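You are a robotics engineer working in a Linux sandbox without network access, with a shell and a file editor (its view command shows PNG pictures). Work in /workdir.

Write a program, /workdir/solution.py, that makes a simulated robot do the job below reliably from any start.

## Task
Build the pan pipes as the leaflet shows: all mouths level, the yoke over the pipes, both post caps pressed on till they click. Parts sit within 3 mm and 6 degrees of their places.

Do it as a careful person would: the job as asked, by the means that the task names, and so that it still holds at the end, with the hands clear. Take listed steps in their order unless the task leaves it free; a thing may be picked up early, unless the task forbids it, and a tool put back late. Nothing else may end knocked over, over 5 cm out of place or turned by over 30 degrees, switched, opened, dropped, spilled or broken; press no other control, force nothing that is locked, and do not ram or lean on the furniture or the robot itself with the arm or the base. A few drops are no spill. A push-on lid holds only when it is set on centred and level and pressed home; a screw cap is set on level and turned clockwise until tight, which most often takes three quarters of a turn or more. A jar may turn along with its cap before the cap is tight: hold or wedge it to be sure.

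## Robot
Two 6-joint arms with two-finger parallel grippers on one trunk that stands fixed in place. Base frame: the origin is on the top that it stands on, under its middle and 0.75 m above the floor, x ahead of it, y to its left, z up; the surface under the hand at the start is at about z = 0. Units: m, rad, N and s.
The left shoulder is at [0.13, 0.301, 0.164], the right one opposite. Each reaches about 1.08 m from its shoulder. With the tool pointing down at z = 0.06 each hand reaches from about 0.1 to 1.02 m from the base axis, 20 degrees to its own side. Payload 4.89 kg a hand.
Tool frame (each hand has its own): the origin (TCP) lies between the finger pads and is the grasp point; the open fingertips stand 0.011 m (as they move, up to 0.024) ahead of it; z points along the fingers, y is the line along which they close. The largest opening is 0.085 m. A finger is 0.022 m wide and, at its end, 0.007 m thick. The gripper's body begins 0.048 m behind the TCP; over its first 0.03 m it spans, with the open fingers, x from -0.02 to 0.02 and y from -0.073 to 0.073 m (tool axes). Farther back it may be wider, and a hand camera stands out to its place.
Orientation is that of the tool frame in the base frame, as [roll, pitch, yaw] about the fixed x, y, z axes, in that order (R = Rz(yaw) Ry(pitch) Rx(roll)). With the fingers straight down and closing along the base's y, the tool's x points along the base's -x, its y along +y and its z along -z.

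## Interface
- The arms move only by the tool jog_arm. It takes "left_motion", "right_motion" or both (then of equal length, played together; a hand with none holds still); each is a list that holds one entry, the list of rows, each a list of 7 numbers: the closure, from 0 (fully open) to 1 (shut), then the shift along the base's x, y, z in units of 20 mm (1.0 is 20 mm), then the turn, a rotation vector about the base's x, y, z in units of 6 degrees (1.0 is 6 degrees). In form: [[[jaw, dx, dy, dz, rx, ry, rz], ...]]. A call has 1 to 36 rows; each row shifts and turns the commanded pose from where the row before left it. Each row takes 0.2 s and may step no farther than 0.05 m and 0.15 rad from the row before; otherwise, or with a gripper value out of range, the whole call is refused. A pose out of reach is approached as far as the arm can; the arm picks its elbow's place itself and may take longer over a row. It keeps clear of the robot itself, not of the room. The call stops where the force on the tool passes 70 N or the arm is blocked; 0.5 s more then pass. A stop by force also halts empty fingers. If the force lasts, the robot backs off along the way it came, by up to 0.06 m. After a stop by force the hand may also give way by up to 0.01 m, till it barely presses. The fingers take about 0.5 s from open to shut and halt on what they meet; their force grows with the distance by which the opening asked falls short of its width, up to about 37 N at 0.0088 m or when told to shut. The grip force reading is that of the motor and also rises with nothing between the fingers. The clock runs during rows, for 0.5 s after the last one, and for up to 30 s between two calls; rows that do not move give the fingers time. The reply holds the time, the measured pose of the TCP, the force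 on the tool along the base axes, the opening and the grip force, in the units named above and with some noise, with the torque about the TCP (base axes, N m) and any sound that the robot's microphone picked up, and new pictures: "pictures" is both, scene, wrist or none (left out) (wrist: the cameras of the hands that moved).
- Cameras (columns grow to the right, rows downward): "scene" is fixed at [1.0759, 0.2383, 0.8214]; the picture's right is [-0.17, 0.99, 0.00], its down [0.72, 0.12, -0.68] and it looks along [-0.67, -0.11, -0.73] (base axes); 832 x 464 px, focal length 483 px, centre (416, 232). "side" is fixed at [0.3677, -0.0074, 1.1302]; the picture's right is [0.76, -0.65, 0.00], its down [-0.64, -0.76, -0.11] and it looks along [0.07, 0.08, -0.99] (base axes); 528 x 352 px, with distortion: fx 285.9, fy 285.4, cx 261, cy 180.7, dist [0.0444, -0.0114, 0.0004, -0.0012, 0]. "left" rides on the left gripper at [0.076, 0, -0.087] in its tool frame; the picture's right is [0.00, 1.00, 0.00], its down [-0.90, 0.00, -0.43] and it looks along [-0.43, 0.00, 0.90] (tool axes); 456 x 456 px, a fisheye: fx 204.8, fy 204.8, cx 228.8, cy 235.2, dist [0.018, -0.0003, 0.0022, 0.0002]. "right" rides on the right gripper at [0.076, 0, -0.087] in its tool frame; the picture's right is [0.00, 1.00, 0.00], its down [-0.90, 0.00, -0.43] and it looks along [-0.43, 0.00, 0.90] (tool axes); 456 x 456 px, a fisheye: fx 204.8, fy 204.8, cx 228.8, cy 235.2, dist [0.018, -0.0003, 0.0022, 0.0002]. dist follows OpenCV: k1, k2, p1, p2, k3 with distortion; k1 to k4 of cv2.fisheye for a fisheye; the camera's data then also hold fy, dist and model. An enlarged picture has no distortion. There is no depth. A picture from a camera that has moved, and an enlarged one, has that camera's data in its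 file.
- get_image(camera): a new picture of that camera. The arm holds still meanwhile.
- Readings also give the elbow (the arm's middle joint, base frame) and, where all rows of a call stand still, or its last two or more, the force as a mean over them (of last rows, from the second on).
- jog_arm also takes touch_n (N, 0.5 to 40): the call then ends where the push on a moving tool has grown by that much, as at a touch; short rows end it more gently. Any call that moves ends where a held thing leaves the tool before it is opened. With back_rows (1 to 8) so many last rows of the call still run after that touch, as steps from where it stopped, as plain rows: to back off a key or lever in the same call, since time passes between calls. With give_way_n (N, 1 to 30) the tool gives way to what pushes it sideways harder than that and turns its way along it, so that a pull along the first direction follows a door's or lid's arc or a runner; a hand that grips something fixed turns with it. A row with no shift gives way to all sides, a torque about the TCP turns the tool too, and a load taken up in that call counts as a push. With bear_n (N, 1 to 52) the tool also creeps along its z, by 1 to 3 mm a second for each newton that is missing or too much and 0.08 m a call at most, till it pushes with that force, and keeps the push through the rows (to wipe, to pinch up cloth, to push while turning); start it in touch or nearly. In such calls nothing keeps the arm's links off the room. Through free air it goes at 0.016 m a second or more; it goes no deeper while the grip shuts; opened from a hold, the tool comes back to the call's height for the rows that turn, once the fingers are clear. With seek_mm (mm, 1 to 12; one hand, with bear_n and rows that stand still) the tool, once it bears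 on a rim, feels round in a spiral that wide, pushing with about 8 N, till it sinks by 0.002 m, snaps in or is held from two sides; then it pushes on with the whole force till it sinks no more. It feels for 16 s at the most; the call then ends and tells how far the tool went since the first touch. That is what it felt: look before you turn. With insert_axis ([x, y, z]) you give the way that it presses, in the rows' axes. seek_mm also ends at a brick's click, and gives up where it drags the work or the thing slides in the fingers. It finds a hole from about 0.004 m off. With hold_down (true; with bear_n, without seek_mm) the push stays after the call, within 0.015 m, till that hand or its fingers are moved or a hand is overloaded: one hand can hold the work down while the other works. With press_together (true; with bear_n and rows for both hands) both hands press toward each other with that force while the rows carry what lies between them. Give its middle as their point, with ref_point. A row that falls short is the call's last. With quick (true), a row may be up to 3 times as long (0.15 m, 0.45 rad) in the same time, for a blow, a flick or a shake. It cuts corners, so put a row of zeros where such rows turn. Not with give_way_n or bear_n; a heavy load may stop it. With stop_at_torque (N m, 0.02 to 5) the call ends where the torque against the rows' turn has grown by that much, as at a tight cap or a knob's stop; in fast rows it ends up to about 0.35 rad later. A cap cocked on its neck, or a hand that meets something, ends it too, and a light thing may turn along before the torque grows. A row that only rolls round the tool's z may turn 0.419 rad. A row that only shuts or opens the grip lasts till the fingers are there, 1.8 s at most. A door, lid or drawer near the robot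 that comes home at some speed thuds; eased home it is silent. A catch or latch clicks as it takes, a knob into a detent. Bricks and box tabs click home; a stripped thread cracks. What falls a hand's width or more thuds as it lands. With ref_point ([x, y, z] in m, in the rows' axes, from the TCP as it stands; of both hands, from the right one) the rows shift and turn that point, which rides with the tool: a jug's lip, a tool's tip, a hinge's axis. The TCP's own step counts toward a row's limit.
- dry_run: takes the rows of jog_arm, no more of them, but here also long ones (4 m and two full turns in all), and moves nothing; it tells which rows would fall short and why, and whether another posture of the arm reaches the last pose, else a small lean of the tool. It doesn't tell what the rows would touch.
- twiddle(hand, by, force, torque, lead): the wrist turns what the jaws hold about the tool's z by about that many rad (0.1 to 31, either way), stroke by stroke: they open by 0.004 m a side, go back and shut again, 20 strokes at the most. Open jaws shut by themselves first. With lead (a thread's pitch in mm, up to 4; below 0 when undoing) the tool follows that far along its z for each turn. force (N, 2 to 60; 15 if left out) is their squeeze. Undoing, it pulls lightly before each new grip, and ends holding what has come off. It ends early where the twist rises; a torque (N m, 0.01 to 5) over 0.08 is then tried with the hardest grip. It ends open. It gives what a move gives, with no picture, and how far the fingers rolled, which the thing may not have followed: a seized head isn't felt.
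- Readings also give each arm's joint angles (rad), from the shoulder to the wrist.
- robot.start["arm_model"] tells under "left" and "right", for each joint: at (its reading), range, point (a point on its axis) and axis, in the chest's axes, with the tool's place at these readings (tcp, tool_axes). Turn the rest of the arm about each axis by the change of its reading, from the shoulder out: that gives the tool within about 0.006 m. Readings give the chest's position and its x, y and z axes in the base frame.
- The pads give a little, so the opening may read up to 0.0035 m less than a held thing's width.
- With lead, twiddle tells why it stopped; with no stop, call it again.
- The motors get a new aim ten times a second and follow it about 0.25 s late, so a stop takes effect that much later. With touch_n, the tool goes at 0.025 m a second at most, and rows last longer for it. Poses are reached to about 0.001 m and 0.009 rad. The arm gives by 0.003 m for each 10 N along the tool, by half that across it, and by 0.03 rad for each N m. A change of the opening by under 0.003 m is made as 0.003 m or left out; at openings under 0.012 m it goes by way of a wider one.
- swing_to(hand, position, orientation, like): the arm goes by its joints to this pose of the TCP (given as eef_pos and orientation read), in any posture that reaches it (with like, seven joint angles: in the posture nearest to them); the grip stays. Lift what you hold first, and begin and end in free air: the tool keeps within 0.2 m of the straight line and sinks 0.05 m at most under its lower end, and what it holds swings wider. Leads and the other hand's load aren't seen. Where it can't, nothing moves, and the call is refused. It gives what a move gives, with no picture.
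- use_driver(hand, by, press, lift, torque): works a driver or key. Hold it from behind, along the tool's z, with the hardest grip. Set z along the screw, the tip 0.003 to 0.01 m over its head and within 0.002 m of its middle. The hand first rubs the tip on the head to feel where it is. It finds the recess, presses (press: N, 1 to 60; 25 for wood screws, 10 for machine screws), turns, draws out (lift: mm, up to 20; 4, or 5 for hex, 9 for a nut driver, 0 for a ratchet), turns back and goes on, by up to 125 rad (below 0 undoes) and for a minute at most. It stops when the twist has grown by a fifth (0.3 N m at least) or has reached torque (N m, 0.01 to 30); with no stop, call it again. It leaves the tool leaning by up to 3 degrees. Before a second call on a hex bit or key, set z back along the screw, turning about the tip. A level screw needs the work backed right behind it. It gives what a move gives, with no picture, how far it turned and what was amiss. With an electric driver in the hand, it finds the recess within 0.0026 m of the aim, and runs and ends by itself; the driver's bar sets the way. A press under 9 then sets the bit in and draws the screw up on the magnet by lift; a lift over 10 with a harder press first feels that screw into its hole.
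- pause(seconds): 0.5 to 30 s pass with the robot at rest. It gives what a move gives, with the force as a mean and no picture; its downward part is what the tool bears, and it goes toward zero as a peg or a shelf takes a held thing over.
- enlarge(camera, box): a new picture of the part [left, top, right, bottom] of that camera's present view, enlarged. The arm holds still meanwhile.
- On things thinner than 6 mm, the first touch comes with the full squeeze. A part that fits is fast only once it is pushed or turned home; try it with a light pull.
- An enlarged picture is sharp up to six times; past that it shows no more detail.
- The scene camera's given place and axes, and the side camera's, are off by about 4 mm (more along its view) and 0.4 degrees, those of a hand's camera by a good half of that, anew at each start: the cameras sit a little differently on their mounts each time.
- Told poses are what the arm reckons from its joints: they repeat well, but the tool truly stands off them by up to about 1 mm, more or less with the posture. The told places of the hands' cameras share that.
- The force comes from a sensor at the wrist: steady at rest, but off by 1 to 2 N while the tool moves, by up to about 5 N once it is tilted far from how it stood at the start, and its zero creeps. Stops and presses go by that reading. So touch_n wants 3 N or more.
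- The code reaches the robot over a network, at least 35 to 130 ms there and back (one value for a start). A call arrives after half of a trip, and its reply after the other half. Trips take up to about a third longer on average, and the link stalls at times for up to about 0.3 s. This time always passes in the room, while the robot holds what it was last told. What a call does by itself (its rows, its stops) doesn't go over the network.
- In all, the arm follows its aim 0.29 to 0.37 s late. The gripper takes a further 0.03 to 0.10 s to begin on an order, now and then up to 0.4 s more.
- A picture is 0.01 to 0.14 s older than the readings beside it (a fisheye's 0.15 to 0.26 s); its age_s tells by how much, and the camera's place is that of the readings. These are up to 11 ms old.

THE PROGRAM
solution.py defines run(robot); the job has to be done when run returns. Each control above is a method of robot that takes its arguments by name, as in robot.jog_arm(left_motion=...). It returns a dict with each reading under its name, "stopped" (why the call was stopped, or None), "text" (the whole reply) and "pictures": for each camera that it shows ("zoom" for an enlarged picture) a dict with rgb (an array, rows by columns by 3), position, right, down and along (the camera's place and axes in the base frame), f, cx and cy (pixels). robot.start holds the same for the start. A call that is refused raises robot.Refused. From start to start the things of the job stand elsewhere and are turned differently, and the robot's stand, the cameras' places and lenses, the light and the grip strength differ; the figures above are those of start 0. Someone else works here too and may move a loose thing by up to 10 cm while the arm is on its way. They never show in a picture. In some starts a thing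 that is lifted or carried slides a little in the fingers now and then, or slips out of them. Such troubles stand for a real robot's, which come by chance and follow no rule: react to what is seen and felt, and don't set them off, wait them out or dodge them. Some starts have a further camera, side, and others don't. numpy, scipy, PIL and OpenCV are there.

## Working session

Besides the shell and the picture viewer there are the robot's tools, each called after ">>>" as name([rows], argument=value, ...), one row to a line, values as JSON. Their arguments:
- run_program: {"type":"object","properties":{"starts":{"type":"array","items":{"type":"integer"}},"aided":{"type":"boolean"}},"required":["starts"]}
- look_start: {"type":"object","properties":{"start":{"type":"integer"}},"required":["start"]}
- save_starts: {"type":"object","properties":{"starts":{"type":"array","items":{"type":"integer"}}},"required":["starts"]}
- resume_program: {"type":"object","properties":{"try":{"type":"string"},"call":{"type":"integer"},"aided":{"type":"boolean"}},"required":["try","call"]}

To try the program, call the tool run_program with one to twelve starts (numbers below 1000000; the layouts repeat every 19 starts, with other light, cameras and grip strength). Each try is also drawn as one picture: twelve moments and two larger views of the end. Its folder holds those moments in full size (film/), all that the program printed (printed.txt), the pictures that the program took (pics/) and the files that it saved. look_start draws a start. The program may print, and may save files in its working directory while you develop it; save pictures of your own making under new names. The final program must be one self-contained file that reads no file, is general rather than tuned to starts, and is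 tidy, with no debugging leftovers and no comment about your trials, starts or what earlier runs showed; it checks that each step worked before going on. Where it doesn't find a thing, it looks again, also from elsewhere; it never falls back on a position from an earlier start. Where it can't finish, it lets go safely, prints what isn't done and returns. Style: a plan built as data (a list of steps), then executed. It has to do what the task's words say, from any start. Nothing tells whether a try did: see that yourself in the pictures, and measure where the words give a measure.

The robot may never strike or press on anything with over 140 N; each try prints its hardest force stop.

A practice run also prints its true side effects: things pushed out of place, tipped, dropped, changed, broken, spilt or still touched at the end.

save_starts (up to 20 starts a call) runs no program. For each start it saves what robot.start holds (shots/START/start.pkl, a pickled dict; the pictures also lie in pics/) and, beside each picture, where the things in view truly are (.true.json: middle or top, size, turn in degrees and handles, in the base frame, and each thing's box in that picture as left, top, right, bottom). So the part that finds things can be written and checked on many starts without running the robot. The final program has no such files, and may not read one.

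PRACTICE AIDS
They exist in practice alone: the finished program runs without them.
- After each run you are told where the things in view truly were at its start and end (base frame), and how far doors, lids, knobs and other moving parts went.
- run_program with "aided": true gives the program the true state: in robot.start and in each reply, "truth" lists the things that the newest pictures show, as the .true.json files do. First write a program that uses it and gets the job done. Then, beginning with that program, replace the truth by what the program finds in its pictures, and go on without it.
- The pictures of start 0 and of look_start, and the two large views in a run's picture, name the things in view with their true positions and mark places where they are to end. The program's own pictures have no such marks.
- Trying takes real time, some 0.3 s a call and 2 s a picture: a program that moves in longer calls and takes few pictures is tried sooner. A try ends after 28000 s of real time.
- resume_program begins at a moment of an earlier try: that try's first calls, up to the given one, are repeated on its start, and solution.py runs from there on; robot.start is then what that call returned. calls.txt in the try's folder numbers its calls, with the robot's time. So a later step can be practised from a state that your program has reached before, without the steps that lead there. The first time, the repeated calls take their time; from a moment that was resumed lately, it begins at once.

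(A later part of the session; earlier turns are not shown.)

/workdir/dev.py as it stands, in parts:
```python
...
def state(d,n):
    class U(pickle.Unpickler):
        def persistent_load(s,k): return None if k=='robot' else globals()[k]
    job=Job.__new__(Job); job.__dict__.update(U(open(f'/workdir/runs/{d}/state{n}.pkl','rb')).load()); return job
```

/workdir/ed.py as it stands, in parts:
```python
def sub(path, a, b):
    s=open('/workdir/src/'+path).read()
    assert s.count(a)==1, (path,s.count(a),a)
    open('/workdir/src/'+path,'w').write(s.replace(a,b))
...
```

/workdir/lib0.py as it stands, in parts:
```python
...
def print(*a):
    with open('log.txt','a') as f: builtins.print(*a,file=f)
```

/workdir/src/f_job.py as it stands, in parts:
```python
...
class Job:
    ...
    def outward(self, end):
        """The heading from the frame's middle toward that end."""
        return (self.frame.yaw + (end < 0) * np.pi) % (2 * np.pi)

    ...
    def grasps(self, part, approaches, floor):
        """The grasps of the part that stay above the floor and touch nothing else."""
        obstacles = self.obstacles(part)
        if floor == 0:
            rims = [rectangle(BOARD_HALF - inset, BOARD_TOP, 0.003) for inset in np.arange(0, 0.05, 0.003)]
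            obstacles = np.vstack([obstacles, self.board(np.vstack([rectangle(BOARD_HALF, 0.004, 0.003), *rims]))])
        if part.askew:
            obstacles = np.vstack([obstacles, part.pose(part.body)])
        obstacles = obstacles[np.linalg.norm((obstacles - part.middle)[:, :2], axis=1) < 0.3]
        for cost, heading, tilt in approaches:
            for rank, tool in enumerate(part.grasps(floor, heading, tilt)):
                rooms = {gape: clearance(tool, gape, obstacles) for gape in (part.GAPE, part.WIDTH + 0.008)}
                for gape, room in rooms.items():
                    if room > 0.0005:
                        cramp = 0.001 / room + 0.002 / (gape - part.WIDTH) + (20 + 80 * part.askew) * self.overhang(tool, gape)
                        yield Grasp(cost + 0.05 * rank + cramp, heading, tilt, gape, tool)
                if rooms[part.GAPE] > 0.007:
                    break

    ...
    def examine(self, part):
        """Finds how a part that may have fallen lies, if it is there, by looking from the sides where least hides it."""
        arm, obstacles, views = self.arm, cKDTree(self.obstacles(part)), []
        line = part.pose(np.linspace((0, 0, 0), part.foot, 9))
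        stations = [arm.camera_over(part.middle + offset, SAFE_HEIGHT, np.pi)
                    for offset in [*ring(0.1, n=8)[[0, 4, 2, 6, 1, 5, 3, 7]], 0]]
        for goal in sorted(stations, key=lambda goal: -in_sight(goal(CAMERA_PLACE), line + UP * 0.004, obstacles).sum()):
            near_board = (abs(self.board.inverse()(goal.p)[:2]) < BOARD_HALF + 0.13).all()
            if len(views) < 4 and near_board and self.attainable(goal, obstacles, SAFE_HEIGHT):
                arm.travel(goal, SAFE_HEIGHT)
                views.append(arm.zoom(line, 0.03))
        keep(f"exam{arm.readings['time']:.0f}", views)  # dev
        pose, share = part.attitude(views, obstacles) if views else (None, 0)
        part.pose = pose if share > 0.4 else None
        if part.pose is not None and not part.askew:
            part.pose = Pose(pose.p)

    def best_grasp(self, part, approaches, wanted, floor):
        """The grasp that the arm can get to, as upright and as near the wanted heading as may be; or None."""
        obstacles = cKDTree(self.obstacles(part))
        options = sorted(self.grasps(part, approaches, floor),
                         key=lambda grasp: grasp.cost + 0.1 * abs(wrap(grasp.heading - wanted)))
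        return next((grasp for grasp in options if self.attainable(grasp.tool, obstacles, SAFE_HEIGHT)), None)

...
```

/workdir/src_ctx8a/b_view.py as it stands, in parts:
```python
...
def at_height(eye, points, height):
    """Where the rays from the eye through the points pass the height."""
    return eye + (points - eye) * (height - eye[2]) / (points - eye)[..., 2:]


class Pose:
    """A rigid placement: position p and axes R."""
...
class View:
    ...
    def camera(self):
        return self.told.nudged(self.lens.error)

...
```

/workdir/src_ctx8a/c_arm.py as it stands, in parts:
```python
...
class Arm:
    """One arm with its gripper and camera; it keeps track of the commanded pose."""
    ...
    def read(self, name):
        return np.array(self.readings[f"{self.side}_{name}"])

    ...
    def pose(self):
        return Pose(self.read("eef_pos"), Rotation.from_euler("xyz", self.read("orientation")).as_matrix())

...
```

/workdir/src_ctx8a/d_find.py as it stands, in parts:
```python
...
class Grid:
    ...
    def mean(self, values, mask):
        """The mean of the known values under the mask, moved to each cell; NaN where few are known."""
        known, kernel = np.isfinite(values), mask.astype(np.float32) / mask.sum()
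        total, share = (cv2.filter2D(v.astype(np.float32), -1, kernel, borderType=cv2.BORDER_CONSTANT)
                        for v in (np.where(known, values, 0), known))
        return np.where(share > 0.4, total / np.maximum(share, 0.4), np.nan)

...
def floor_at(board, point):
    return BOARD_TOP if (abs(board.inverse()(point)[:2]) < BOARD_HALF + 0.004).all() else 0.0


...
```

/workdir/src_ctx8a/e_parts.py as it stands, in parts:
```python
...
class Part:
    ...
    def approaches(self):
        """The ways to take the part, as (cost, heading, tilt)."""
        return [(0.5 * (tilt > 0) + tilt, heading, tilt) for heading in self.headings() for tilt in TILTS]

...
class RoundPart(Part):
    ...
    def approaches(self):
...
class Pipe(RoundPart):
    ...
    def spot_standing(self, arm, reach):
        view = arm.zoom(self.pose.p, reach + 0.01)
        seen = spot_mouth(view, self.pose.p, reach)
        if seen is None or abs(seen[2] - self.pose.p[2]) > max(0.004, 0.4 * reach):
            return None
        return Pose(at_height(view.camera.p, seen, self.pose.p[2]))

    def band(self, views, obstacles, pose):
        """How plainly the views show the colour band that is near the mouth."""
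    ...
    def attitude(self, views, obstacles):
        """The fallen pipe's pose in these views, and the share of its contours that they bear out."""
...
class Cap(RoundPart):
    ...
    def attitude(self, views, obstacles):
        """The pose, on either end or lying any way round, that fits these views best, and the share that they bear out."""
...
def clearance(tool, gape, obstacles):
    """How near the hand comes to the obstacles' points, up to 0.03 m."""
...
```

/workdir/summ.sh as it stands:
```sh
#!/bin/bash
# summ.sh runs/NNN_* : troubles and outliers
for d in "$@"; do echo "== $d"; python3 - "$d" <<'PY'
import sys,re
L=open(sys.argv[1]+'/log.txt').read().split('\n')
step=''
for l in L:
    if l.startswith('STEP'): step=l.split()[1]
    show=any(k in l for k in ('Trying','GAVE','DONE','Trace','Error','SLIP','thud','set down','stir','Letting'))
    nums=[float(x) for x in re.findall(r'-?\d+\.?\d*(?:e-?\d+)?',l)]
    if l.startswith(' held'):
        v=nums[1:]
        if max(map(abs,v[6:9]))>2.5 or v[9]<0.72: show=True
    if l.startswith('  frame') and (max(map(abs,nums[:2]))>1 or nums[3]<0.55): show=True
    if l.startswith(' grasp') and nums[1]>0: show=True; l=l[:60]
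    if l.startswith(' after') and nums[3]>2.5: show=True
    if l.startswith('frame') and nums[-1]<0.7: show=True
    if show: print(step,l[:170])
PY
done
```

>>> run_program(starts=[110,111,112,113,114,115,116,117])

```text
start 110: the program ran to its end; ended at 565 s after 332 calls; force stops 0; side effects: none; picture: runs/040_start110/film.png
truly, at the start (base frame, m): do pipe middle [0.405, 0.52, 0.096], turned -90.0 degrees; re pipe middle [0.305, 0.1, 0.087], turned -90.0 degrees; mi pipe middle [0.305, 0.59, 0.079], turned -90.0 degrees; fa pipe middle [0.405, 0.03, 0.075], turned -90.0 degrees; sol pipe middle [0.305, 0.52, 0.069], turned -90.0 degrees; la pipe middle [0.305, -0.04, 0.063], turned -90.0 degrees; si pipe middle [0.305, 0.66, 0.057], turned -90.0 degrees; high do pipe middle [0.405, 0.1, 0.055], turned -90.0 degrees; high re pipe middle [0.405, 0.59, 0.051], turned -90.0 degrees; pipe yoke middle [0.215, 0.31, 0.025], turned -90.0 degrees; post cap middle [0.46, 0.366, 0.017], turned 125.0 degrees; post cap middle [0.425, -0.027, 0.017], turned -144.0 degrees; electric pencil sharpener start key middle [0.555, 0.462, 0.112], slid to -0.0 (shut 0.0, open 0.003); electric pencil sharpener middle [0.59, 0.45, 0.055], turned -90.0 degrees; label printer battery cover middle [0.351, -0.155, 0.032], turned to 0.0 degrees (shut 0.0, open 115.0); electric pencil sharpener shavings drawer middle [0.579, 0.45, 0.019], slid to 0.0 (shut 0.0, open 0.07)
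truly, at the end (base frame, m): do pipe middle [0.36, 0.392, 0.11], turned -90.0 degrees; re pipe middle [0.36, 0.371, 0.119], turned -90.0 degrees; mi pipe middle [0.36, 0.351, 0.127], turned -90.0 degrees; fa pipe middle [0.361, 0.331, 0.131], turned -90.0 degrees; sol pipe middle [0.36, 0.31, 0.137], turned -90.0 degrees; la pipe middle [0.361, 0.289, 0.143], turned -90.0 degrees; si pipe middle [0.361, 0.269, 0.148], turned -90.0 degrees; high do pipe middle [0.361, 0.249, 0.151], turned -90.0 degrees; high re pipe middle [0.361, 0.228, 0.155], turned -90.0 degrees; pipe yoke middle [0.36, 0.309, 0.159], turned -90.0 degrees; post cap middle [0.36, 0.416, 0.171], turned 124.0 degrees; post cap middle [0.36, 0.204, 0.171], turned -144.0 degrees; pan pipe frame middle [0.36, 0.31, 0.09], turned -90.0 degrees; rubber stamp middle [0.23, -0.85, 0.034], turned -90.0 degrees; pan pipe work board middle [0.325, 0.31, 0.016], turned -90.0 degrees; battery charger middle [0.578, 0.22, 0.014], turned -90.0 degrees
truly, parts that move: electric pencil sharpener start key slides from 0 (shut) to 3 (open) mm: -0 at the start, -0 to -0 on the way, -0 at the end; label printer battery cover turns from 0 (shut) to 115 (open) degrees: 0 at the start, 0 to 0 on the way, 0 at the end; electric pencil sharpener shavings drawer slides from 0 (shut) to 70 (open) mm: 0 at the start, 0 to 0 on the way, 0 at the end; label printer letter q key slides from 0 (shut) to 3 (open) mm: -0 at the start, -0 to -0 on the way, -0 at the end; label printer letter w key slides from 0 (shut) to 3 (open) mm: -0 at the start, -0 to -0 on the way, -0 at the end; label printer letter a key slides from 0 (shut) to 3 (open) mm: -0 at the start, -0 to -0 on the way, -0 at the end; label printer letter z key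 slides from 0 (shut) to 3 (open) mm: -0 at the start, -0 to -0 on the way, -0 at the end

start 111: the program ran to its end; ended at 547 s after 318 calls; force stops 0; side effects: none; picture: runs/040_start111/film.png
truly, at the start (base frame, m): do pipe middle [0.405, 0.37, 0.096], turned -90.0 degrees; re pipe middle [0.305, -0.05, 0.087], turned -90.0 degrees; mi pipe middle [0.305, 0.44, 0.079], turned -90.0 degrees; fa pipe middle [0.405, -0.12, 0.075], turned -90.0 degrees; sol pipe middle [0.305, 0.37, 0.069], turned -90.0 degrees; la pipe middle [0.305, -0.19, 0.063], turned -90.0 degrees; si pipe middle [0.305, 0.51, 0.057], turned -90.0 degrees; high do pipe middle [0.405, -0.05, 0.055], turned -90.0 degrees; high re pipe middle [0.405, 0.44, 0.051], turned -90.0 degrees; pipe yoke middle [0.215, 0.16, 0.025], turned -90.0 degrees; post cap middle [0.435, 0.164, 0.017], turned 51.0 degrees; post cap middle [0.249, -0.012, 0.017], turned 6.0 degrees; electric pencil sharpener start key middle [0.555, 0.312, 0.112], slid to -0.0 (shut 0.0, open 0.003); electric pencil sharpener middle [0.59, 0.3, 0.055], turned -90.0 degrees; pan pipe frame middle [0.36, 0.16, 0.09], turned -90.0 degrees; electric pencil sharpener shavings drawer middle [0.579, 0.3, 0.019], slid to 0.0 (shut 0.0, open 0.07)
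truly, at the end (base frame, m): do pipe middle [0.36, 0.242, 0.11], turned -90.0 degrees; re pipe middle [0.36, 0.221, 0.119], turned -90.0 degrees; mi pipe middle [0.36, 0.201, 0.127], turned -90.0 degrees; fa pipe middle [0.405, -0.12, 0.075], turned -101.0 degrees; sol pipe middle [0.305, 0.37, 0.069], turned -90.0 degrees; la pipe middle [0.305, -0.19, 0.063], turned -90.0 degrees; si pipe middle [0.305, 0.51, 0.057], turned -90.0 degrees; high do pipe middle [0.405, -0.05, 0.055], turned -90.0 degrees; high re pipe middle [0.405, 0.44, 0.051], turned -90.0 degrees; pipe yoke middle [0.215, 0.16, 0.025], turned -90.0 degrees; post cap middle [0.435, 0.164, 0.017], turned 51.0 degrees; post cap middle [0.249, -0.012, 0.017], turned 6.0 degrees; rubber stamp middle [0.23, -1.0, 0.034], turned -90.0 degrees; record card middle [0.23, -0.867, 0.001], turned -86.0 degrees; record card middle [0.33, -0.874, 0.001], turned -97.0 degrees; label printer battery cover middle [0.351, -0.305, 0.032], turned to 0.0 degrees (shut 0.0, open 115.0)
truly, parts that move: electric pencil sharpener start key slides from 0 (shut) to 3 (open) mm: -0 at the start, -0 to -0 on the way, -0 at the end; electric pencil sharpener shavings drawer slides from 0 (shut) to 70 (open) mm: 0 at the start, 0 to 0 on the way, 0 at the end; label printer battery cover turns from 0 (shut) to 115 (open) degrees: 0 at the start, 0 to 0 on the way, 0 at the end; label printer letter q key slides from 0 (shut) to 3 (open) mm: -0 at the start, -0 to -0 on the way, -0 at the end; label printer letter w key slides from 0 (shut) to 3 (open) mm: -0 at the start, -0 to -0 on the way, -0 at the end; label printer letter a key slides from 0 (shut) to 3 (open) mm: -0 at the start, -0 to -0 on the way, -0 at the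 end; card terminal six key slides from 0 (shut) to 3 (open) mm: -0 at the start, -0 to -0 on the way, -0 at the end; label printer letter e key slides from 0 (shut) to 3 (open) mm: -0 at the start, -0 to -0 on the way, -0 at the end

start 112: the program ran to its end; ended at 584 s after 348 calls; force stops 0; side effects: none; picture: runs/040_start112/film.png
truly, at the start (base frame, m): do pipe middle [0.405, 0.52, 0.096], turned -90.0 degrees; re pipe middle [0.305, 0.1, 0.087], turned -90.0 degrees; mi pipe middle [0.305, 0.59, 0.079], turned -90.0 degrees; fa pipe middle [0.405, 0.03, 0.075], turned -90.0 degrees; sol pipe middle [0.305, 0.52, 0.069], turned -90.0 degrees; la pipe middle [0.305, -0.04, 0.063], turned -90.0 degrees; si pipe middle [0.305, 0.66, 0.057], turned -90.0 degrees; high do pipe middle [0.405, 0.1, 0.055], turned -90.0 degrees; high re pipe middle [0.405, 0.59, 0.051], turned -90.0 degrees; pipe yoke middle [0.215, 0.31, 0.025], turned -90.0 degrees; post cap middle [0.321, 0.488, 0.017], turned 165.0 degrees; post cap middle [0.48, -0.034, 0.017], turned -133.0 degrees; headphones middle [0.122, 0.945, 0.02], turned 100.0 degrees; bar lamp arm middle [0.475, 1.096, 0.322], turned to -0.0 degrees (shut 0.0, open 50.0); bar lamp middle [0.475, 0.995, 0.142], turned 0.0 degrees; bar lamp switch middle [0.44, 0.995, 0.023], turned to -0.0 degrees (shut 0.0, open 24.0)
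truly, at the end (base frame, m): do pipe middle [0.356, 0.391, 0.11], turned -90.0 degrees; re pipe middle [0.356, 0.371, 0.119], turned -91.0 degrees; mi pipe middle [0.356, 0.35, 0.127], turned -89.0 degrees; fa pipe middle [0.357, 0.33, 0.131], turned -90.0 degrees; sol pipe middle [0.357, 0.309, 0.137], turned -90.0 degrees; la pipe middle [0.357, 0.289, 0.143], turned -90.0 degrees; si pipe middle [0.357, 0.268, 0.148], turned -90.0 degrees; high do pipe middle [0.357, 0.247, 0.151], turned -90.0 degrees; high re pipe middle [0.358, 0.227, 0.155], turned -89.0 degrees; pipe yoke middle [0.356, 0.308, 0.159], turned -89.0 degrees; post cap middle [0.356, 0.415, 0.171], turned 128.0 degrees; post cap middle [0.358, 0.203, 0.171], turned -58.0 degrees; pan pipe frame middle [0.357, 0.309, 0.09], turned -90.0 degrees; rubber stamp middle [0.23, -0.85, 0.034], turned -90.0 degrees; pan pipe work board middle [0.321, 0.309, 0.016], turned -89.0 degrees; battery charger middle [0.578, 0.22, 0.014], turned -90.0 degrees
truly, parts that move: bar lamp arm turns from 0 (shut) to 50 (open) degrees: -0 at the start, -0 to -0 on the way, -0 at the end; bar lamp switch turns from 0 (shut) to 24 (open) degrees: -0 at the start, -0 to -0 on the way, -0 at the end; electric pencil sharpener start key slides from 0 (shut) to 3 (open) mm: -0 at the start, -0 to -0 on the way, -0 at the end; electric pencil sharpener shavings drawer slides from 0 (shut) to 70 (open) mm: 0 at the start, 0 to 0 on the way, 0 at the end; label printer battery cover turns from 0 (shut) to 115 (open) degrees: 0 at the start, 0 to 0 on the way, 0 at the end; label printer letter q key slides from 0 (shut) to 3 (open) mm: -0 at the start, -0 to -0 on the way, -0 at the end; label printer letter w key slides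 from 0 (shut) to 3 (open) mm: -0 at the start, -0 to -0 on the way, -0 at the end; label printer letter a key slides from 0 (shut) to 3 (open) mm: -0 at the start, -0 to -0 on the way, -0 at the end

start 113: the program ran to its end; ended at 636 s after 395 calls; force stops 0; side effects: none; picture: runs/040_start113/film.png
truly, at the start (base frame, m): do pipe middle [0.405, 0.32, 0.096], turned -90.0 degrees; re pipe middle [0.305, -0.1, 0.087], turned -90.0 degrees; mi pipe middle [0.305, 0.39, 0.079], turned -90.0 degrees; fa pipe middle [0.405, -0.17, 0.075], turned -90.0 degrees; sol pipe middle [0.305, 0.32, 0.069], turned -90.0 degrees; la pipe middle [0.305, -0.24, 0.063], turned -90.0 degrees; si pipe middle [0.305, 0.46, 0.057], turned -90.0 degrees; high do pipe middle [0.405, -0.1, 0.055], turned -90.0 degrees; high re pipe middle [0.405, 0.39, 0.051], turned -90.0 degrees; pipe yoke middle [0.215, 0.11, 0.025], turned -90.0 degrees; post cap middle [0.182, 0.415, 0.017], turned 78.0 degrees; post cap middle [0.238, -0.032, 0.017], turned -41.0 degrees; bar lamp arm middle [0.475, 0.896, 0.322], turned to -0.0 degrees (shut 0.0, open 50.0); bar lamp middle [0.475, 0.795, 0.142], turned 0.0 degrees; bar lamp switch middle [0.44, 0.795, 0.023], turned to -0.0 degrees (shut 0.0, open 24.0); pan pipe frame middle [0.36, 0.11, 0.09], turned -90.0 degrees
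truly, at the end (base frame, m): do pipe middle [0.36, 0.192, 0.11], turned -75.0 degrees; re pipe middle [0.36, 0.171, 0.119], turned -90.0 degrees; mi pipe middle [0.36, 0.151, 0.127], turned -90.0 degrees; fa pipe middle [0.36, 0.13, 0.131], turned -90.0 degrees; sol pipe middle [0.361, 0.11, 0.137], turned -91.0 degrees; la pipe middle [0.36, 0.089, 0.143], turned -110.0 degrees; si pipe middle [0.361, 0.069, 0.148], turned -90.0 degrees; high do pipe middle [0.36, 0.049, 0.151], turned -90.0 degrees; high re pipe middle [0.361, 0.028, 0.155], turned -91.0 degrees; pipe yoke middle [0.36, 0.11, 0.159], turned -90.0 degrees; post cap middle [0.36, 0.216, 0.171], turned 77.0 degrees; post cap middle [0.36, 0.004, 0.171], turned -41.0 degrees; pan pipe frame middle [0.36, 0.11, 0.09], turned -90.0 degrees; record card middle [0.23, -0.917, 0.001], turned -86.0 degrees; card terminal six key middle [0.259, -0.784, 0.028], slid to -0.0 (shut 0.0, open 0.003); card terminal three key middle [0.28, -0.784, 0.028], slid to -0.0 (shut 0.0, open 0.003)
truly, parts that move: bar lamp arm turns from 0 (shut) to 50 (open) degrees: -0 at the start, -0 to -0 on the way, -0 at the end; bar lamp switch turns from 0 (shut) to 24 (open) degrees: -0 at the start, -0 to -0 on the way, -0 at the end; electric pencil sharpener start key slides from 0 (shut) to 3 (open) mm: -0 at the start, -0 to -0 on the way, -0 at the end; card terminal five key slides from 0 (shut) to 3 (open) mm: -0 at the start, -0 to -0 on the way, -0 at the end; card terminal two key slides from 0 (shut) to 3 (open) mm: -0 at the start, -0 to -0 on the way, -0 at the end; electric pencil sharpener shavings drawer slides from 0 (shut) to 70 (open) mm: 0 at the start, 0 to 0 on the way, 0 at the end; label printer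 battery cover turns from 0 (shut) to 115 (open) degrees: 0 at the start, 0 to 0 on the way, 0 at the end; label printer letter q key slides from 0 (shut) to 3 (open) mm: -0 at the start, -0 to -0 on the way, -0 at the end

start 114: the program ran to its end; ended at 534 s after 308 calls; force stops 0; side effects: none; picture: runs/040_start114/film.png
truly, at the start (base frame, m): do pipe middle [0.405, 0.27, 0.096], turned -90.0 degrees; re pipe middle [0.305, -0.15, 0.087], turned -90.0 degrees; mi pipe middle [0.305, 0.34, 0.079], turned -90.0 degrees; fa pipe middle [0.405, -0.22, 0.075], turned -90.0 degrees; sol pipe middle [0.305, 0.27, 0.069], turned -90.0 degrees; la pipe middle [0.305, -0.29, 0.063], turned -90.0 degrees; si pipe middle [0.305, 0.41, 0.057], turned -90.0 degrees; high do pipe middle [0.405, -0.15, 0.055], turned -90.0 degrees; high re pipe middle [0.405, 0.34, 0.051], turned -90.0 degrees; pipe yoke middle [0.215, 0.06, 0.025], turned -90.0 degrees; post cap middle [0.371, 0.419, 0.017], turned 10.0 degrees; post cap middle [0.173, 0.074, 0.017], turned 159.0 degrees; electric pencil sharpener start key middle [0.555, 0.212, 0.112], slid to -0.0 (shut 0.0, open 0.003); pan pipe frame middle [0.36, 0.06, 0.09], turned -90.0 degrees; bar lamp middle [0.475, 0.745, 0.142], turned 0.0 degrees; bar lamp cord middle [0.618, 0.565, 0.007]
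truly, at the end (base frame, m): do pipe middle [0.36, 0.142, 0.11], turned -90.0 degrees; re pipe middle [0.36, 0.121, 0.119], turned -90.0 degrees; mi pipe middle [0.361, 0.101, 0.127], turned -90.0 degrees; fa pipe middle [0.36, 0.08, 0.131], turned -90.0 degrees; sol pipe middle [0.36, 0.06, 0.137], turned -90.0 degrees; la pipe middle [0.36, 0.039, 0.143], turned -90.0 degrees; si pipe middle [0.361, 0.019, 0.148], turned -90.0 degrees; high do pipe middle [0.36, -0.002, 0.151], turned -90.0 degrees; high re pipe middle [0.36, -0.023, 0.155], turned -90.0 degrees; pipe yoke middle [0.36, 0.059, 0.159], turned -90.0 degrees; post cap middle [0.36, 0.166, 0.171], turned 11.0 degrees; post cap middle [0.36, -0.046, 0.171], turned -134.0 degrees; pan pipe frame middle [0.36, 0.06, 0.09], turned -90.0 degrees; card terminal six key middle [0.259, -0.834, 0.028], slid to -0.0 (shut 0.0, open 0.003); card terminal three key middle [0.28, -0.834, 0.028], slid to -0.0 (shut 0.0, open 0.003); card terminal nine key middle [0.238, -0.834, 0.028], slid to -0.0 (shut 0.0, open 0.003)
truly, parts that move: electric pencil sharpener start key slides from 0 (shut) to 3 (open) mm: -0 at the start, -0 to -0 on the way, -0 at the end; card terminal six key slides from 0 (shut) to 3 (open) mm: -0 at the start, -0 to -0 on the way, -0 at the end; card terminal three key slides from 0 (shut) to 3 (open) mm: -0 at the start, -0 to -0 on the way, -0 at the end; card terminal nine key slides from 0 (shut) to 3 (open) mm: -0 at the start, -0 to -0 on the way, -0 at the end; card terminal confirm key slides from 0 (shut) to 3 (open) mm: -0 at the start, -0 to -0 on the way, -0 at the end; electric pencil sharpener shavings drawer slides from 0 (shut) to 70 (open) mm: 0 at the start, 0 to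 0 on the way, 0 at the end; label printer battery cover turns from 0 (shut) to 115 (open) degrees: 0 at the start, 0 to 0 on the way, 0 at the end; label printer letter q key slides from 0 (shut) to 3 (open) mm: -0 at the start, -0 to -0 on the way, -0 at the end

start 115: the program ran to its end; ended at 638 s after 347 calls; force stops 0; side effects: none; picture: runs/040_start115/film.png
truly, at the start (base frame, m): do pipe middle [0.405, 0.52, 0.096], turned -90.0 degrees; re pipe middle [0.305, 0.1, 0.087], turned -90.0 degrees; mi pipe middle [0.305, 0.59, 0.079], turned -90.0 degrees; fa pipe middle [0.405, 0.03, 0.075], turned -90.0 degrees; sol pipe middle [0.305, 0.52, 0.069], turned -90.0 degrees; la pipe middle [0.305, -0.04, 0.063], turned -90.0 degrees; si pipe middle [0.305, 0.66, 0.057], turned -90.0 degrees; high do pipe middle [0.405, 0.1, 0.055], turned -90.0 degrees; high re pipe middle [0.405, 0.59, 0.051], turned -90.0 degrees; pipe yoke middle [0.215, 0.31, 0.025], turned -90.0 degrees; post cap middle [0.283, 0.379, 0.017], turned -155.0 degrees; post cap middle [0.44, 0.188, 0.017], turned -69.0 degrees; electric pencil sharpener start key middle [0.555, 0.462, 0.112], slid to -0.0 (shut 0.0, open 0.003); electric pencil sharpener middle [0.59, 0.45, 0.055], turned -90.0 degrees; wireless charging pad middle [0.58, -0.02, 0.006], turned -90.0 degrees; battery charger middle [0.578, 0.22, 0.014], turned -90.0 degrees
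truly, at the end (base frame, m): do pipe middle [0.361, 0.392, 0.11], turned -90.0 degrees; re pipe middle [0.361, 0.371, 0.119], turned -91.0 degrees; mi pipe middle [0.36, 0.351, 0.127], turned -90.0 degrees; fa pipe middle [0.361, 0.33, 0.131], turned -90.0 degrees; sol pipe middle [0.36, 0.31, 0.137], turned -90.0 degrees; la pipe middle [0.36, 0.29, 0.143], turned -90.0 degrees; si pipe middle [0.361, 0.269, 0.148], turned -90.0 degrees; high do pipe middle [0.36, 0.248, 0.151], turned -90.0 degrees; high re pipe middle [0.36, 0.228, 0.155], turned -90.0 degrees; pipe yoke middle [0.36, 0.309, 0.159], turned -90.0 degrees; post cap middle [0.36, 0.416, 0.171], turned -156.0 degrees; post cap middle [0.36, 0.204, 0.171], turned -70.0 degrees; pan pipe frame middle [0.36, 0.31, 0.09], turned -90.0 degrees; rubber stamp middle [0.23, -0.85, 0.034], turned -90.0 degrees; pan pipe work board middle [0.325, 0.31, 0.016], turned -90.0 degrees; battery charger middle [0.578, 0.22, 0.014], turned -90.0 degrees
truly, parts that move: electric pencil sharpener start key slides from 0 (shut) to 3 (open) mm: -0 at the start, -0 to -0 on the way, -0 at the end; electric pencil sharpener shavings drawer slides from 0 (shut) to 70 (open) mm: 0 at the start, 0 to 0 on the way, 0 at the end; label printer battery cover turns from 0 (shut) to 115 (open) degrees: 0 at the start, 0 to 0 on the way, 0 at the end; label printer letter q key slides from 0 (shut) to 3 (open) mm: -0 at the start, -0 to -0 on the way, -0 at the end; label printer letter w key slides from 0 (shut) to 3 (open) mm: -0 at the start, -0 to -0 on the way, -0 at the end; label printer letter a key slides from 0 (shut) to 3 (open) mm: -0 at the start, -0 to -0 on the way, -0 at the end; label printer letter z key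 slides from 0 (shut) to 3 (open) mm: -0 at the start, -0 to -0 on the way, -0 at the end

start 116: the program ran to its end; ended at 772 s after 456 calls; force stops 0; side effects: none; picture: runs/040_start116/film.png
truly, at the start (base frame, m): do pipe middle [0.405, 0.47, 0.096], turned -90.0 degrees; re pipe middle [0.305, 0.05, 0.087], turned -90.0 degrees; mi pipe middle [0.305, 0.54, 0.079], turned -90.0 degrees; fa pipe middle [0.405, -0.02, 0.075], turned -90.0 degrees; sol pipe middle [0.305, 0.47, 0.069], turned -90.0 degrees; la pipe middle [0.305, -0.09, 0.063], turned -90.0 degrees; si pipe middle [0.305, 0.61, 0.057], turned -90.0 degrees; high do pipe middle [0.405, 0.05, 0.055], turned -90.0 degrees; high re pipe middle [0.405, 0.54, 0.051], turned -90.0 degrees; pipe yoke middle [0.215, 0.26, 0.025], turned -90.0 degrees; post cap middle [0.436, 0.494, 0.017], turned -14.0 degrees; post cap middle [0.359, -0.053, 0.017], turned -99.0 degrees; bar lamp arm middle [0.475, 1.046, 0.322], turned to -0.0 degrees (shut 0.0, open 50.0); wireless charging pad middle [0.58, -0.07, 0.006], turned -90.0 degrees; bar lamp middle [0.475, 0.945, 0.142], turned 0.0 degrees; battery charger middle [0.578, 0.17, 0.014], turned -90.0 degrees
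truly, at the end (base frame, m): do pipe middle [0.361, 0.342, 0.11], turned -90.0 degrees; re pipe middle [0.361, 0.322, 0.119], turned -90.0 degrees; mi pipe middle [0.361, 0.301, 0.127], turned -90.0 degrees; fa pipe middle [0.36, 0.281, 0.131], turned -90.0 degrees; sol pipe middle [0.36, 0.26, 0.137], turned -90.0 degrees; la pipe middle [0.361, 0.239, 0.143], turned -90.0 degrees; si pipe middle [0.361, 0.219, 0.148], turned -72.0 degrees; high do pipe middle [0.361, 0.198, 0.151], turned -90.0 degrees; high re pipe middle [0.361, 0.178, 0.155], turned -90.0 degrees; pipe yoke middle [0.36, 0.26, 0.159], turned -90.0 degrees; post cap middle [0.36, 0.366, 0.171], turned 16.0 degrees; post cap middle [0.36, 0.154, 0.171], turned 103.0 degrees; pan pipe frame middle [0.36, 0.26, 0.09], turned -90.0 degrees; rubber stamp middle [0.23, -0.9, 0.034], turned -90.0 degrees; pan pipe work board middle [0.325, 0.26, 0.016], turned -90.0 degrees; record card middle [0.23, -0.767, 0.001], turned -86.0 degrees
truly, parts that move: bar lamp arm turns from 0 (shut) to 50 (open) degrees: -0 at the start, -0 to -0 on the way, -0 at the end; bar lamp switch turns from 0 (shut) to 24 (open) degrees: -0 at the start, -0 to -0 on the way, -0 at the end; electric pencil sharpener start key slides from 0 (shut) to 3 (open) mm: -0 at the start, -0 to -0 on the way, -0 at the end; electric pencil sharpener shavings drawer slides from 0 (shut) to 70 (open) mm: 0 at the start, 0 to 0 on the way, 0 at the end; label printer battery cover turns from 0 (shut) to 115 (open) degrees: 0 at the start, 0 to 0 on the way, 0 at the end; label printer letter q key slides from 0 (shut) to 3 (open) mm: -0 at the start, -0 to -0 on the way, -0 at the end; label printer letter w key slides from 0 (shut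) to 3 (open) mm: -0 at the start, -0 to -0 on the way, -0 at the end; label printer letter a key slides from 0 (shut) to 3 (open) mm: -0 at the start, -0 to -0 on the way, -0 at the end

start 117: the program ran to its end; ended at 545 s after 315 calls; force stops 0; side effects: none; picture: runs/040_start117/film.png
truly, at the start (base frame, m): do pipe middle [0.405, 0.32, 0.096], turned -90.0 degrees; re pipe middle [0.305, -0.1, 0.087], turned -90.0 degrees; mi pipe middle [0.305, 0.39, 0.079], turned -90.0 degrees; fa pipe middle [0.405, -0.17, 0.075], turned -90.0 degrees; sol pipe middle [0.305, 0.32, 0.069], turned -90.0 degrees; la pipe middle [0.305, -0.24, 0.063], turned -90.0 degrees; si pipe middle [0.305, 0.46, 0.057], turned -90.0 degrees; high do pipe middle [0.405, -0.1, 0.055], turned -90.0 degrees; high re pipe middle [0.405, 0.39, 0.051], turned -90.0 degrees; pipe yoke middle [0.215, 0.11, 0.025], turned -90.0 degrees; post cap middle [0.429, 0.471, 0.017], turned 3.0 degrees; post cap middle [0.473, -0.117, 0.017], turned -149.0 degrees; pan pipe frame middle [0.36, 0.11, 0.09], turned -90.0 degrees; battery charger middle [0.578, 0.02, 0.014], turned -90.0 degrees; bar lamp arm middle [0.475, 0.896, 0.322], turned to -0.0 degrees (shut 0.0, open 50.0); electric pencil sharpener start key middle [0.555, 0.262, 0.112], slid to -0.0 (shut 0.0, open 0.003)
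truly, at the end (base frame, m): do pipe middle [0.36, 0.192, 0.11], turned -90.0 degrees; re pipe middle [0.361, 0.171, 0.119], turned -90.0 degrees; mi pipe middle [0.36, 0.151, 0.127], turned -90.0 degrees; fa pipe middle [0.36, 0.13, 0.131], turned -90.0 degrees; sol pipe middle [0.361, 0.11, 0.137], turned -90.0 degrees; la pipe middle [0.36, 0.089, 0.143], turned -90.0 degrees; si pipe middle [0.361, 0.069, 0.148], turned -90.0 degrees; high do pipe middle [0.36, 0.048, 0.151], turned -90.0 degrees; high re pipe middle [0.36, 0.028, 0.155], turned -90.0 degrees; pipe yoke middle [0.361, 0.111, 0.159], turned -90.0 degrees; post cap middle [0.36, 0.216, 0.171], turned 3.0 degrees; post cap middle [0.36, 0.004, 0.171], turned -59.0 degrees; pan pipe frame middle [0.36, 0.11, 0.09], turned -90.0 degrees; record card middle [0.23, -0.917, 0.001], turned -86.0 degrees; card terminal six key middle [0.259, -0.784, 0.028], slid to -0.0 (shut 0.0, open 0.003); card terminal three key middle [0.28, -0.784, 0.028], slid to -0.0 (shut 0.0, open 0.003)
truly, parts that move: bar lamp arm turns from 0 (shut) to 50 (open) degrees: -0 at the start, -0 to -0 on the way, -0 at the end; electric pencil sharpener start key slides from 0 (shut) to 3 (open) mm: -0 at the start, -0 to -0 on the way, -0 at the end; card terminal nine key slides from 0 (shut) to 3 (open) mm: -0 at the start, -0 to -0 on the way, -0 at the end; card terminal confirm key slides from 0 (shut) to 3 (open) mm: -0 at the start, -0 to -0 on the way, -0 at the end; card terminal five key slides from 0 (shut) to 3 (open) mm: -0 at the start, -0 to -0 on the way, -0 at the end; electric pencil sharpener shavings drawer slides from 0 (shut) to 70 (open) mm: 0 at the start, 0 to 0 on the way, 0 at the end; label printer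 battery cover turns from 0 (shut) to 115 (open) degrees: 0 at the start, 0 to 0 on the way, 0 at the end; label printer letter q key slides from 0 (shut) to 3 (open) mm: -0 at the start, -0 to -0 on the way, -0 at the end
```

```bash
cd /workdir; ./summ.sh runs/040_* | grep -v "set down\| grasp\|^[0-9]*  after" | cut -c1-150; for d in runs/040_*; do echo $d; awk '/STEP 12/,/STEP 16/' $d/log.txt | grep "after\|seated" | cut -c1-70; done; awk '/STEP 5/,/GAVE/' runs/040_start111/log.txt | cut -c1-150 | head -50
```

```text
== runs/040_start110
16 DONE 565.4
== runs/040_start111
5    HEARD thud 221.1 [407.7 -89.1 330.7]
5    SLIP 221.1 [407.7 -89.1 330.7] stopped in row 8 (left hand): the held thing left the tool; the commanded pose is now the measured one
5 Trying to set in the fa pipe: the part slipped out of the fingers.
5 Trying to set in the fa pipe: the fa pipe is not where it was.
5 Trying to set in the fa pipe: the fa pipe is not where it was.
5 Trying to set in the fa pipe: the fa pipe is not where it was.
5 Trying to set in the fa pipe: the fa pipe is not where it was.
5 GAVE UP
== runs/040_start112
12   frame [0.3 0.1 0. ] 0.23
12   frame [-2.   0.8  0. ] 0.26
12 Trying to put on the first cap: the frame is not where it was.
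16 DONE 583.8
== runs/040_start113
11    SLIP 403.9 [214.3 111.6  73.5] stopped in row 4 (left hand): the held thing left the tool; the commanded pose is now the measured one
11 Trying to lay the yoke over the pipes: the part slipped out of the fingers.
16 DONE 635.6
== runs/040_start114
16 DONE 534.1
== runs/040_start115
16 DONE 638.1
== runs/040_start116
12    HEARD thud 465.5 [416.2 195.7 260.2]
12    SLIP 465.5 [416.2 195.7 260.2] stopped in row 16 (left hand): the held thing left the tool; the commanded pose is now the measured one
12 Trying to put on the first cap: the part slipped out of the fingers.
16 DONE 772.2
== runs/040_start117
16 DONE 544.8
runs/040_start110
 after [359.9 416.  163.9] 0.9 [-0.4 -0.2  3.2] 0.2
 seated [0.1 0.2 0.9] [-0.4 -0.2  3.2]
 after [360.1 204.8 163.4] 0.4 [ 0.7 -2.1  3.8] 1.3
 seated [0.4 1.  0.4] [ 0.7 -2.1  3.8]
runs/040_start111
runs/040_start112
 after [355.9 413.9 162.3] -0.7 [-0.4  0.9  3.5] 0.1
 seated [ 0.5 -0.9 -0.7] [-0.4  0.9  3.5]
 after [357.5 203.3 164. ] 1.0 [-0.1  0.7  4.5] 0.9
 seated [0.5 0.5 1. ] [-0.1  0.7  4.5]
runs/040_start113
 seated [0.3 0.1 1.5] [0.6 0.4 0.9]
 after [360.2   4.2 164.5] 1.5 [ 0.1 -0.1  2.9] 0.2
 seated [ 0.4 -0.3  1.5] [ 0.1 -0.1  2.9]
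runs/040_start114
 after [360.  165.6 163.8] 0.8 [-0.7  0.5  2.8] 0.0
 seated [ 0.6 -0.2  0.8] [-0.7  0.5  2.8]
 after [360.1 -46.3 164.6] 1.6 [0.4 0.3 2.5] 0.2
 seated [ 0.2 -0.3  1.6] [0.4 0.3 2.5]
runs/040_start115
 seated [0.2 0.1 0.2] [0.2 0.2 1.4]
 after [360.7 203.3 164. ] 1.0 [-1.7  0.7  4. ] 0.5
 seated [ 0.3 -0.   1. ] [-1.7  0.7  4. ]
runs/040_start116
 after [360.1 365.9 164.2] 1.2 [0.6 0.9 5.5] 0.9
 seated [ 0.1 -0.3  1.2] [0.6 0.9 5.5]
 after [360.1 153.8 163.9] 0.9 [-0.1  1.1  4.7] 0.1
 seated [-0.  -0.1  0.9] [-0.1  1.1  4.7]
runs/040_start117
 after [360.7 215.9 163.4] 0.4 [-0.4  0.4  5.7] 0.4
 seated [ 0.6 -0.2  0.4] [-0.4  0.4  5.7]
 after [360.2   4.1 164.6] 1.6 [ 0.  -0.4  3.7] 0.3
 after [360.6   3.9 164.6] 1.6 [-0.1 -0.2  3.5] 0.4
 seated [ 0.5 -0.3  1.6] [-0.1 -0.2  3.5]
STEP 5 set in the fa pipe 206.6
 grasp fa pipe 270 0 0.12 9.0 38.0
  spot [ 0.2 -0.1  0. ] 0.3 0.56 1.0
  spot [-0.1 -0.1  0. ] -0.1 0.25 1.0
 width 0.0155 29.5 [ 0.  -0.5  0.7]
   HEARD thud 221.1 [407.7 -89.1 330.7]
   STOP 221.1 [407.7 -89.1 330.7] [  48.5 -269.7   -1.3] [-0.2 -1.1 -0.3] [15. -3.  0.]
   SLIP 221.1 [407.7 -89.1 330.7] stopped in row 8 (left hand): the held thing left the tool; the commanded pose is now the measured one
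Trying to set in the fa pipe: the part slipped out of the fingers.
find frame [361.5 159.2   0. ] -89.9069976204936 0.13646638
frame [359.9 159.8   0. ] -90.03654950188002 0.88
  caught fa pipe [ 0.7  0.2 10.8] 0.0 0.16
find yoke [215.5 160.3  28.1] -89.9751861813276 0.44111777214706915 0.078020714 0.7655860349127181
mouths [[ 404.2  402.7  381.4]
 [-120.   412.6  364. ]
 [ 137.1  172.4  126.7]
 [  40.9   27.1   26.8]]
  attitude [ 404.7 -120.6   70.5] 0.2586169794387207 0.78 [0.301, 0.02]
caps [(0.29, array([436.4, 165.3,  24. ])), (0.28, array([250.7, -11. ,  24. ])), (0.09, array([362.7,  35.2,  37. ])), (0.09, array([390.6,  85.3,  3
glints [array([435.1, 163.6,  24. ]), array([249.5, -12. ,  24. ]), array([363.3,  42.6,  37. ]), array([392.2,  85.8,  37. ]), array([391.6,  44.4,  
 grasp fa pipe 270 0 0.12 9.0 38.0
  spot [0.1 3.  0. ] 4.8 0.54 1.0
  spot [-0.3  1.7  0. ] 5.0 0.27 1.0
Trying to set in the fa pipe: the fa pipe is not where it was.
find frame [361.5 159.2   0. ] -89.9069976204936 0.13522641
frame [360.  159.8   0. ] -90.06288482686672 0.9
  caught fa pipe [1.  0.1 9.7] 0.0 0.16
find yoke [215.4 160.1  28.3] -90.07641108349469 0.09273429997181055 0.0790459 0.7298245614035088
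mouths [[ 403.6  309.9  310.6]
 [-120.   479.1  411.1]
 [ 139.4  144.7  101.3]
 [  33.    30.9   29.8]]
  attitude [ 404.8 -120.3   70.8] 0.1942525639946769 0.78 [0.324, 0.02]
caps [(0.29, array([436.4, 165.3,  24. ])), (0.28, array([250.7, -11. ,  24. ])), (0.1, array([370.6,  39.2,  37. ])), (0.07, array([328.6,  73.2,  37
glints [array([434.9, 163.6,  24. ]), array([249.2, -12. ,  24. ]), array([370.4,  44.6,  37. ]), array([328.8,  72.3,  37. ]), array([328.8,  43.9,  
 grasp fa pipe 270 0 0.12 9.0 38.0
  spot [0.1 2.5 0. ] 4.5 0.54 1.0
  spot [0.1 1.9 0. ] 4.7 0.29 1.0
Trying to set in the fa pipe: the fa pipe is not where it was.
find frame [361.5 159.2   0. ] -89.9069976204936 0.13617977
frame [360.  159.8   0. ] -89.99687874741414 0.89
  caught fa pipe [ 0.9 -0.2 10.3] 0.0 0.16
find yoke [215.3 160.2  27.6] -90.13056859593618 0.20202248947614765 0.07833703 0.68
mouths [[ 404.9  404.   328.7]
 [-121.4  417.9  461.2]
 [ 136.4  128.8  104.1]
 [  40.3   33.    30. ]]
  attitude [ 404.6 -120.3   70.8] 0.19515984737541847 0.78 [0.318, 0.02]
caps [(0.29, array([436.4, 165.3,  24. ])), (0.28, array([250.7, -11. ,  24. ])), (0.09, array([392.6,  43.3,  37. ])), (0.08, array([350.7,  37.2,  3
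glints [array([435.2, 163.4,  24. ]), array([249.5, -12.1,  24. ]), array([391.4,  42.4,  37. ]), array([349.4,  43.8,  37. ]), array([369.3,  43.6,  
```

```bash
cd /workdir && grep "  frame\|^frame" runs/040_start112/log.txt | tr '\n' ';'; awk '/STEP 12/,/STEP 13/' runs/040_start112/log.txt | cut -c1-150
```

```text
frame [359.7 309.8   0. ] -89.95777647690903 0.92;  frame [ 0.1 -0.   0. ] 0.91;  frame [ 0.1 -0.   0. ] 0.92;  frame [-0.1  0.2  0. ] 0.96;  frame [0.  0.1 0. ] 0.97;  frame [ 0.  -0.1  0. ] 0.98;  frame [ 0.1 -0.1  0. ] 0.98;  frame [-0.4  0.   0. ] 0.94;  frame [ 0.2 -0.5  0. ] 0.92;  frame [-0.3  0.3  0. ] 0.94;  frame [ 0.3 -0.1  0. ] 0.89;  frame [0.3 0.1 0. ] 0.23;  frame [-2.   0.8  0. ] 0.26;frame [356.3 308.9   0. ] -89.44805889831582 0.85;  frame [ 0.1 -0.1  0. ] 0.8;  frame [-0.2  0.2  0. ] 0.79;STEP 12 put on the first cap 428.1
 grasp post cap 128 0 0.67 9.0 32.0
  cap [321.2 487.3  24. ] 0.84 0.83
  cap [321.3 487.2  24. ] 0.76 0.75
 width 0.016 34.5 [3.7 2.  1.5]
 held 21 [ 1.   1.3 -2. ] [0. 0. 0.] [ 1.   1.3 -2. ] 0.98 0.016 0 0
  frame [0.3 0.1 0. ] 0.23
  frame [-2.   0.8  0. ] 0.26
Trying to put on the first cap: the frame is not where it was.
find frame [356.9 309.7   0. ] -89.9361069275544 0.1340133
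frame [356.3 308.9   0. ] -89.44805889831582 0.85
 held 22 [ 0.2 -0.1 -0.1] [0. 0. 0.] [ 0.2 -0.1 -0.1] 1.0 0.0155 0 0
  frame [ 0.1 -0.1  0. ] 0.8
 miss [ 0.3  0.1 -0. ]
   STOP 496.8 [355.  420.  198.3] [-0.1 -0.3  7.2] [0.6 1.1 0.8] [-18.   5.   3.]
 lower [355.3 414.5 184.2] [0.6 1.1 0.8] [-18.   5.   3.]
 after [355.9 413.9 162.3] -0.7 [-0.4  0.9  3.5] 0.1
 seated [ 0.5 -0.9 -0.7] [-0.4  0.9  3.5]
  cap [355.6 414.2 178. ] 0.79 0.81
STEP 13 press the first cap till it clicks 505.4
```

```bash
cd /workdir && cat > graspset.py <<'EOF'
exec(open('/workdir/dev.py').read())
seen=set()
for d in sorted(glob.glob('runs/0[34][3470]_*'))[::-1]:
    s=int(d.split('start')[1])
    if s%19 in seen: continue
    try: job=state(d[5:],12)
    except Exception as e: continue
    seen.add(s%19); Arm.objection=lambda self,*g: None
    for end,cap in job.caps.items():
        g=job.best_grasp(cap,cap.approaches(),job.outward(end),floor_at(job.board,cap.middle))
        ob=job.obstacles(cap)
        print(s,s%19,cap.pose.p*1000,g and (round(np.degrees(g.heading)),round(np.degrees(g.tilt)),g.gape,round(float(g.cost),2),'open',round(float(clearance(g.tool,g.gape,ob))*1000,1),'shut',round(float(clearance(g.tool,cap.WIDTH,ob))*1000,1)))
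EOF
python3 graspset.py > /tmp/g_old.txt; python3 - <<'EOF'
exec(open('/workdir/ed.py').read())
sub('f_job.py','''        if part.askew:
            obstacles = np.vstack([obstacles, part.pose(part.body)])
        obstacles = obstacles[np.linalg.norm((obstacles - part.middle)[:, :2], axis=1) < 0.3]
''','''        obstacles = obstacles[np.linalg.norm((obstacles - part.middle)[:, :2], axis=1) < 0.3]
        to_pass = np.vstack([obstacles, part.pose(part.body)]) if part.askew else obstacles
''')
sub('f_job.py','''                rooms = {gape: clearance(tool, gape, obstacles) for gape in (part.GAPE, part.WIDTH + 0.008)}
''','''                shut = clearance(tool, part.WIDTH, obstacles)
                rooms = {gape: min(shut, clearance(tool, gape, to_pass)) for gape in (part.GAPE, part.WIDTH + 0.008)}
''')
sub('f_job.py','"""The grasps of the part that stay above the floor and touch nothing else."""','"""The grasps of the part that stay above the floor and touch nothing else, be the fingers open or shut."""')
sub('f_job.py','''        pose, share = part.attitude(views, obstacles) if views else (None, 0)
        part.pose = pose if share > 0.4 else None
        if part.pose is not None and not part.askew:
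            part.pose = Pose(pose.p)
''','''        pose, share = part.attitude(views, obstacles) if views else (None, 0)
        on_floor, top = part.pose.lean == 0, part.pose.p[2]
        part.pose = pose if share > 0.4 else None
        if part.pose is not None and not part.askew:
            part.pose = Pose([*pose.p[:2], top if on_floor else pose.p[2]])
''')
sub('e_parts.py','''        return Pose(at_height(view.camera.p, seen, self.pose.p[2]))

    def band''','''        return Pose(seen if abs(seen[2] - self.pose.p[2]) > 0.003 else at_height(view.camera.p, seen, self.pose.p[2]))

    def band''')
EOF
python3 graspset.py > /tmp/g_new.txt; diff /tmp/g_old.txt /tmp/g_new.txt; wc -l /tmp/g_new.txt; awk '{print}' /tmp/g_new.txt | grep -E "shut', [0-4]\.|None"
python3 - <<'EOF'
import glob,re,numpy as np
a=[]
for d in sorted(glob.glob('/workdir/runs/0[34][3470]_*')):
    step=0
    for l in open(d+'/log.txt'):
        if l.startswith('STEP'): step=int(l.split()[1]); k=0
        if l.startswith('  spot') and 2<=step<=10:
            n=[float(x) for x in re.findall(r'-?\d+\.?\d*',l)]; a.append((k,n[3])); k+=1
            if abs(n[3])>2.2 and '111' not in d: print(d[-12:],step,k,l.strip())
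a=np.array(a)
for k in range(3): print(k,a[a[:,0]==k,1].mean(),a[a[:,0]==k,1].std())
EOF
```

```text
4c4
< 116 2 [434.35 493.6   24.  ] (240, 0, 0.032, 0.32, 'open', 5.1, 'shut', 2.1)
---
> 116 2 [434.35 493.6   24.  ] (248, 0, 0.032, 0.48, 'open', 5.0, 'shut', 4.0)
11c11
< 112 17 [320.81 487.81  24.  ] (128, 0, 0.032, 0.67, 'open', 2.5, 'shut', 0.0)
---
> 112 17 [320.81 487.81  24.  ] (112, 0, 0.032, 0.98, 'open', 6.3, 'shut', 1.4)
21c21
< 106 11 [438.58 340.53  24.  ] (45, 0, 0.032, 0.31, 'open', 5.3, 'shut', 3.4)
---
> 106 11 [438.58 340.53  24.  ] (180, 0, 0.032, 0.29, 'open', 6.0, 'shut', 6.0)
38 /tmp/g_new.txt
116 2 [434.35 493.6   24.  ] (248, 0, 0.032, 0.48, 'open', 5.0, 'shut', 4.0)
112 17 [320.81 487.81  24.  ] (112, 0, 0.032, 0.98, 'open', 6.3, 'shut', 1.4)
107 12 [378.88 149.32  24.  ] (53, 15, 0.032, 1.2, 'open', 3.2, 'shut', 3.2)
73 16 [434.41 163.15  24.  ] (225, 22, 0.032, 1.24, 'open', 4.3, 'shut', 4.3)
/030_start12 6 3 spot [7.9 8.3 0. ] -18.5 0.61 0.91
/030_start12 9 3 spot [ 0.1 -0.3  0. ] -4.5 0.5 0.94
/030_start12 9 4 spot [0.4 0.2 0. ] -5.8 0.48 0.94
/030_start12 9 5 spot [ 0.2 -0.1  0. ] -3.3 0.51 0.84
/030_start16 9 3 spot [-3.1  2.4  0. ] -4.3 0.58 1.0
0 -0.2245762711864407 0.40195913739770656
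1 0.11355932203389832 0.2732670888492208
2 -0.1365714285714286 1.1101246850361137
```

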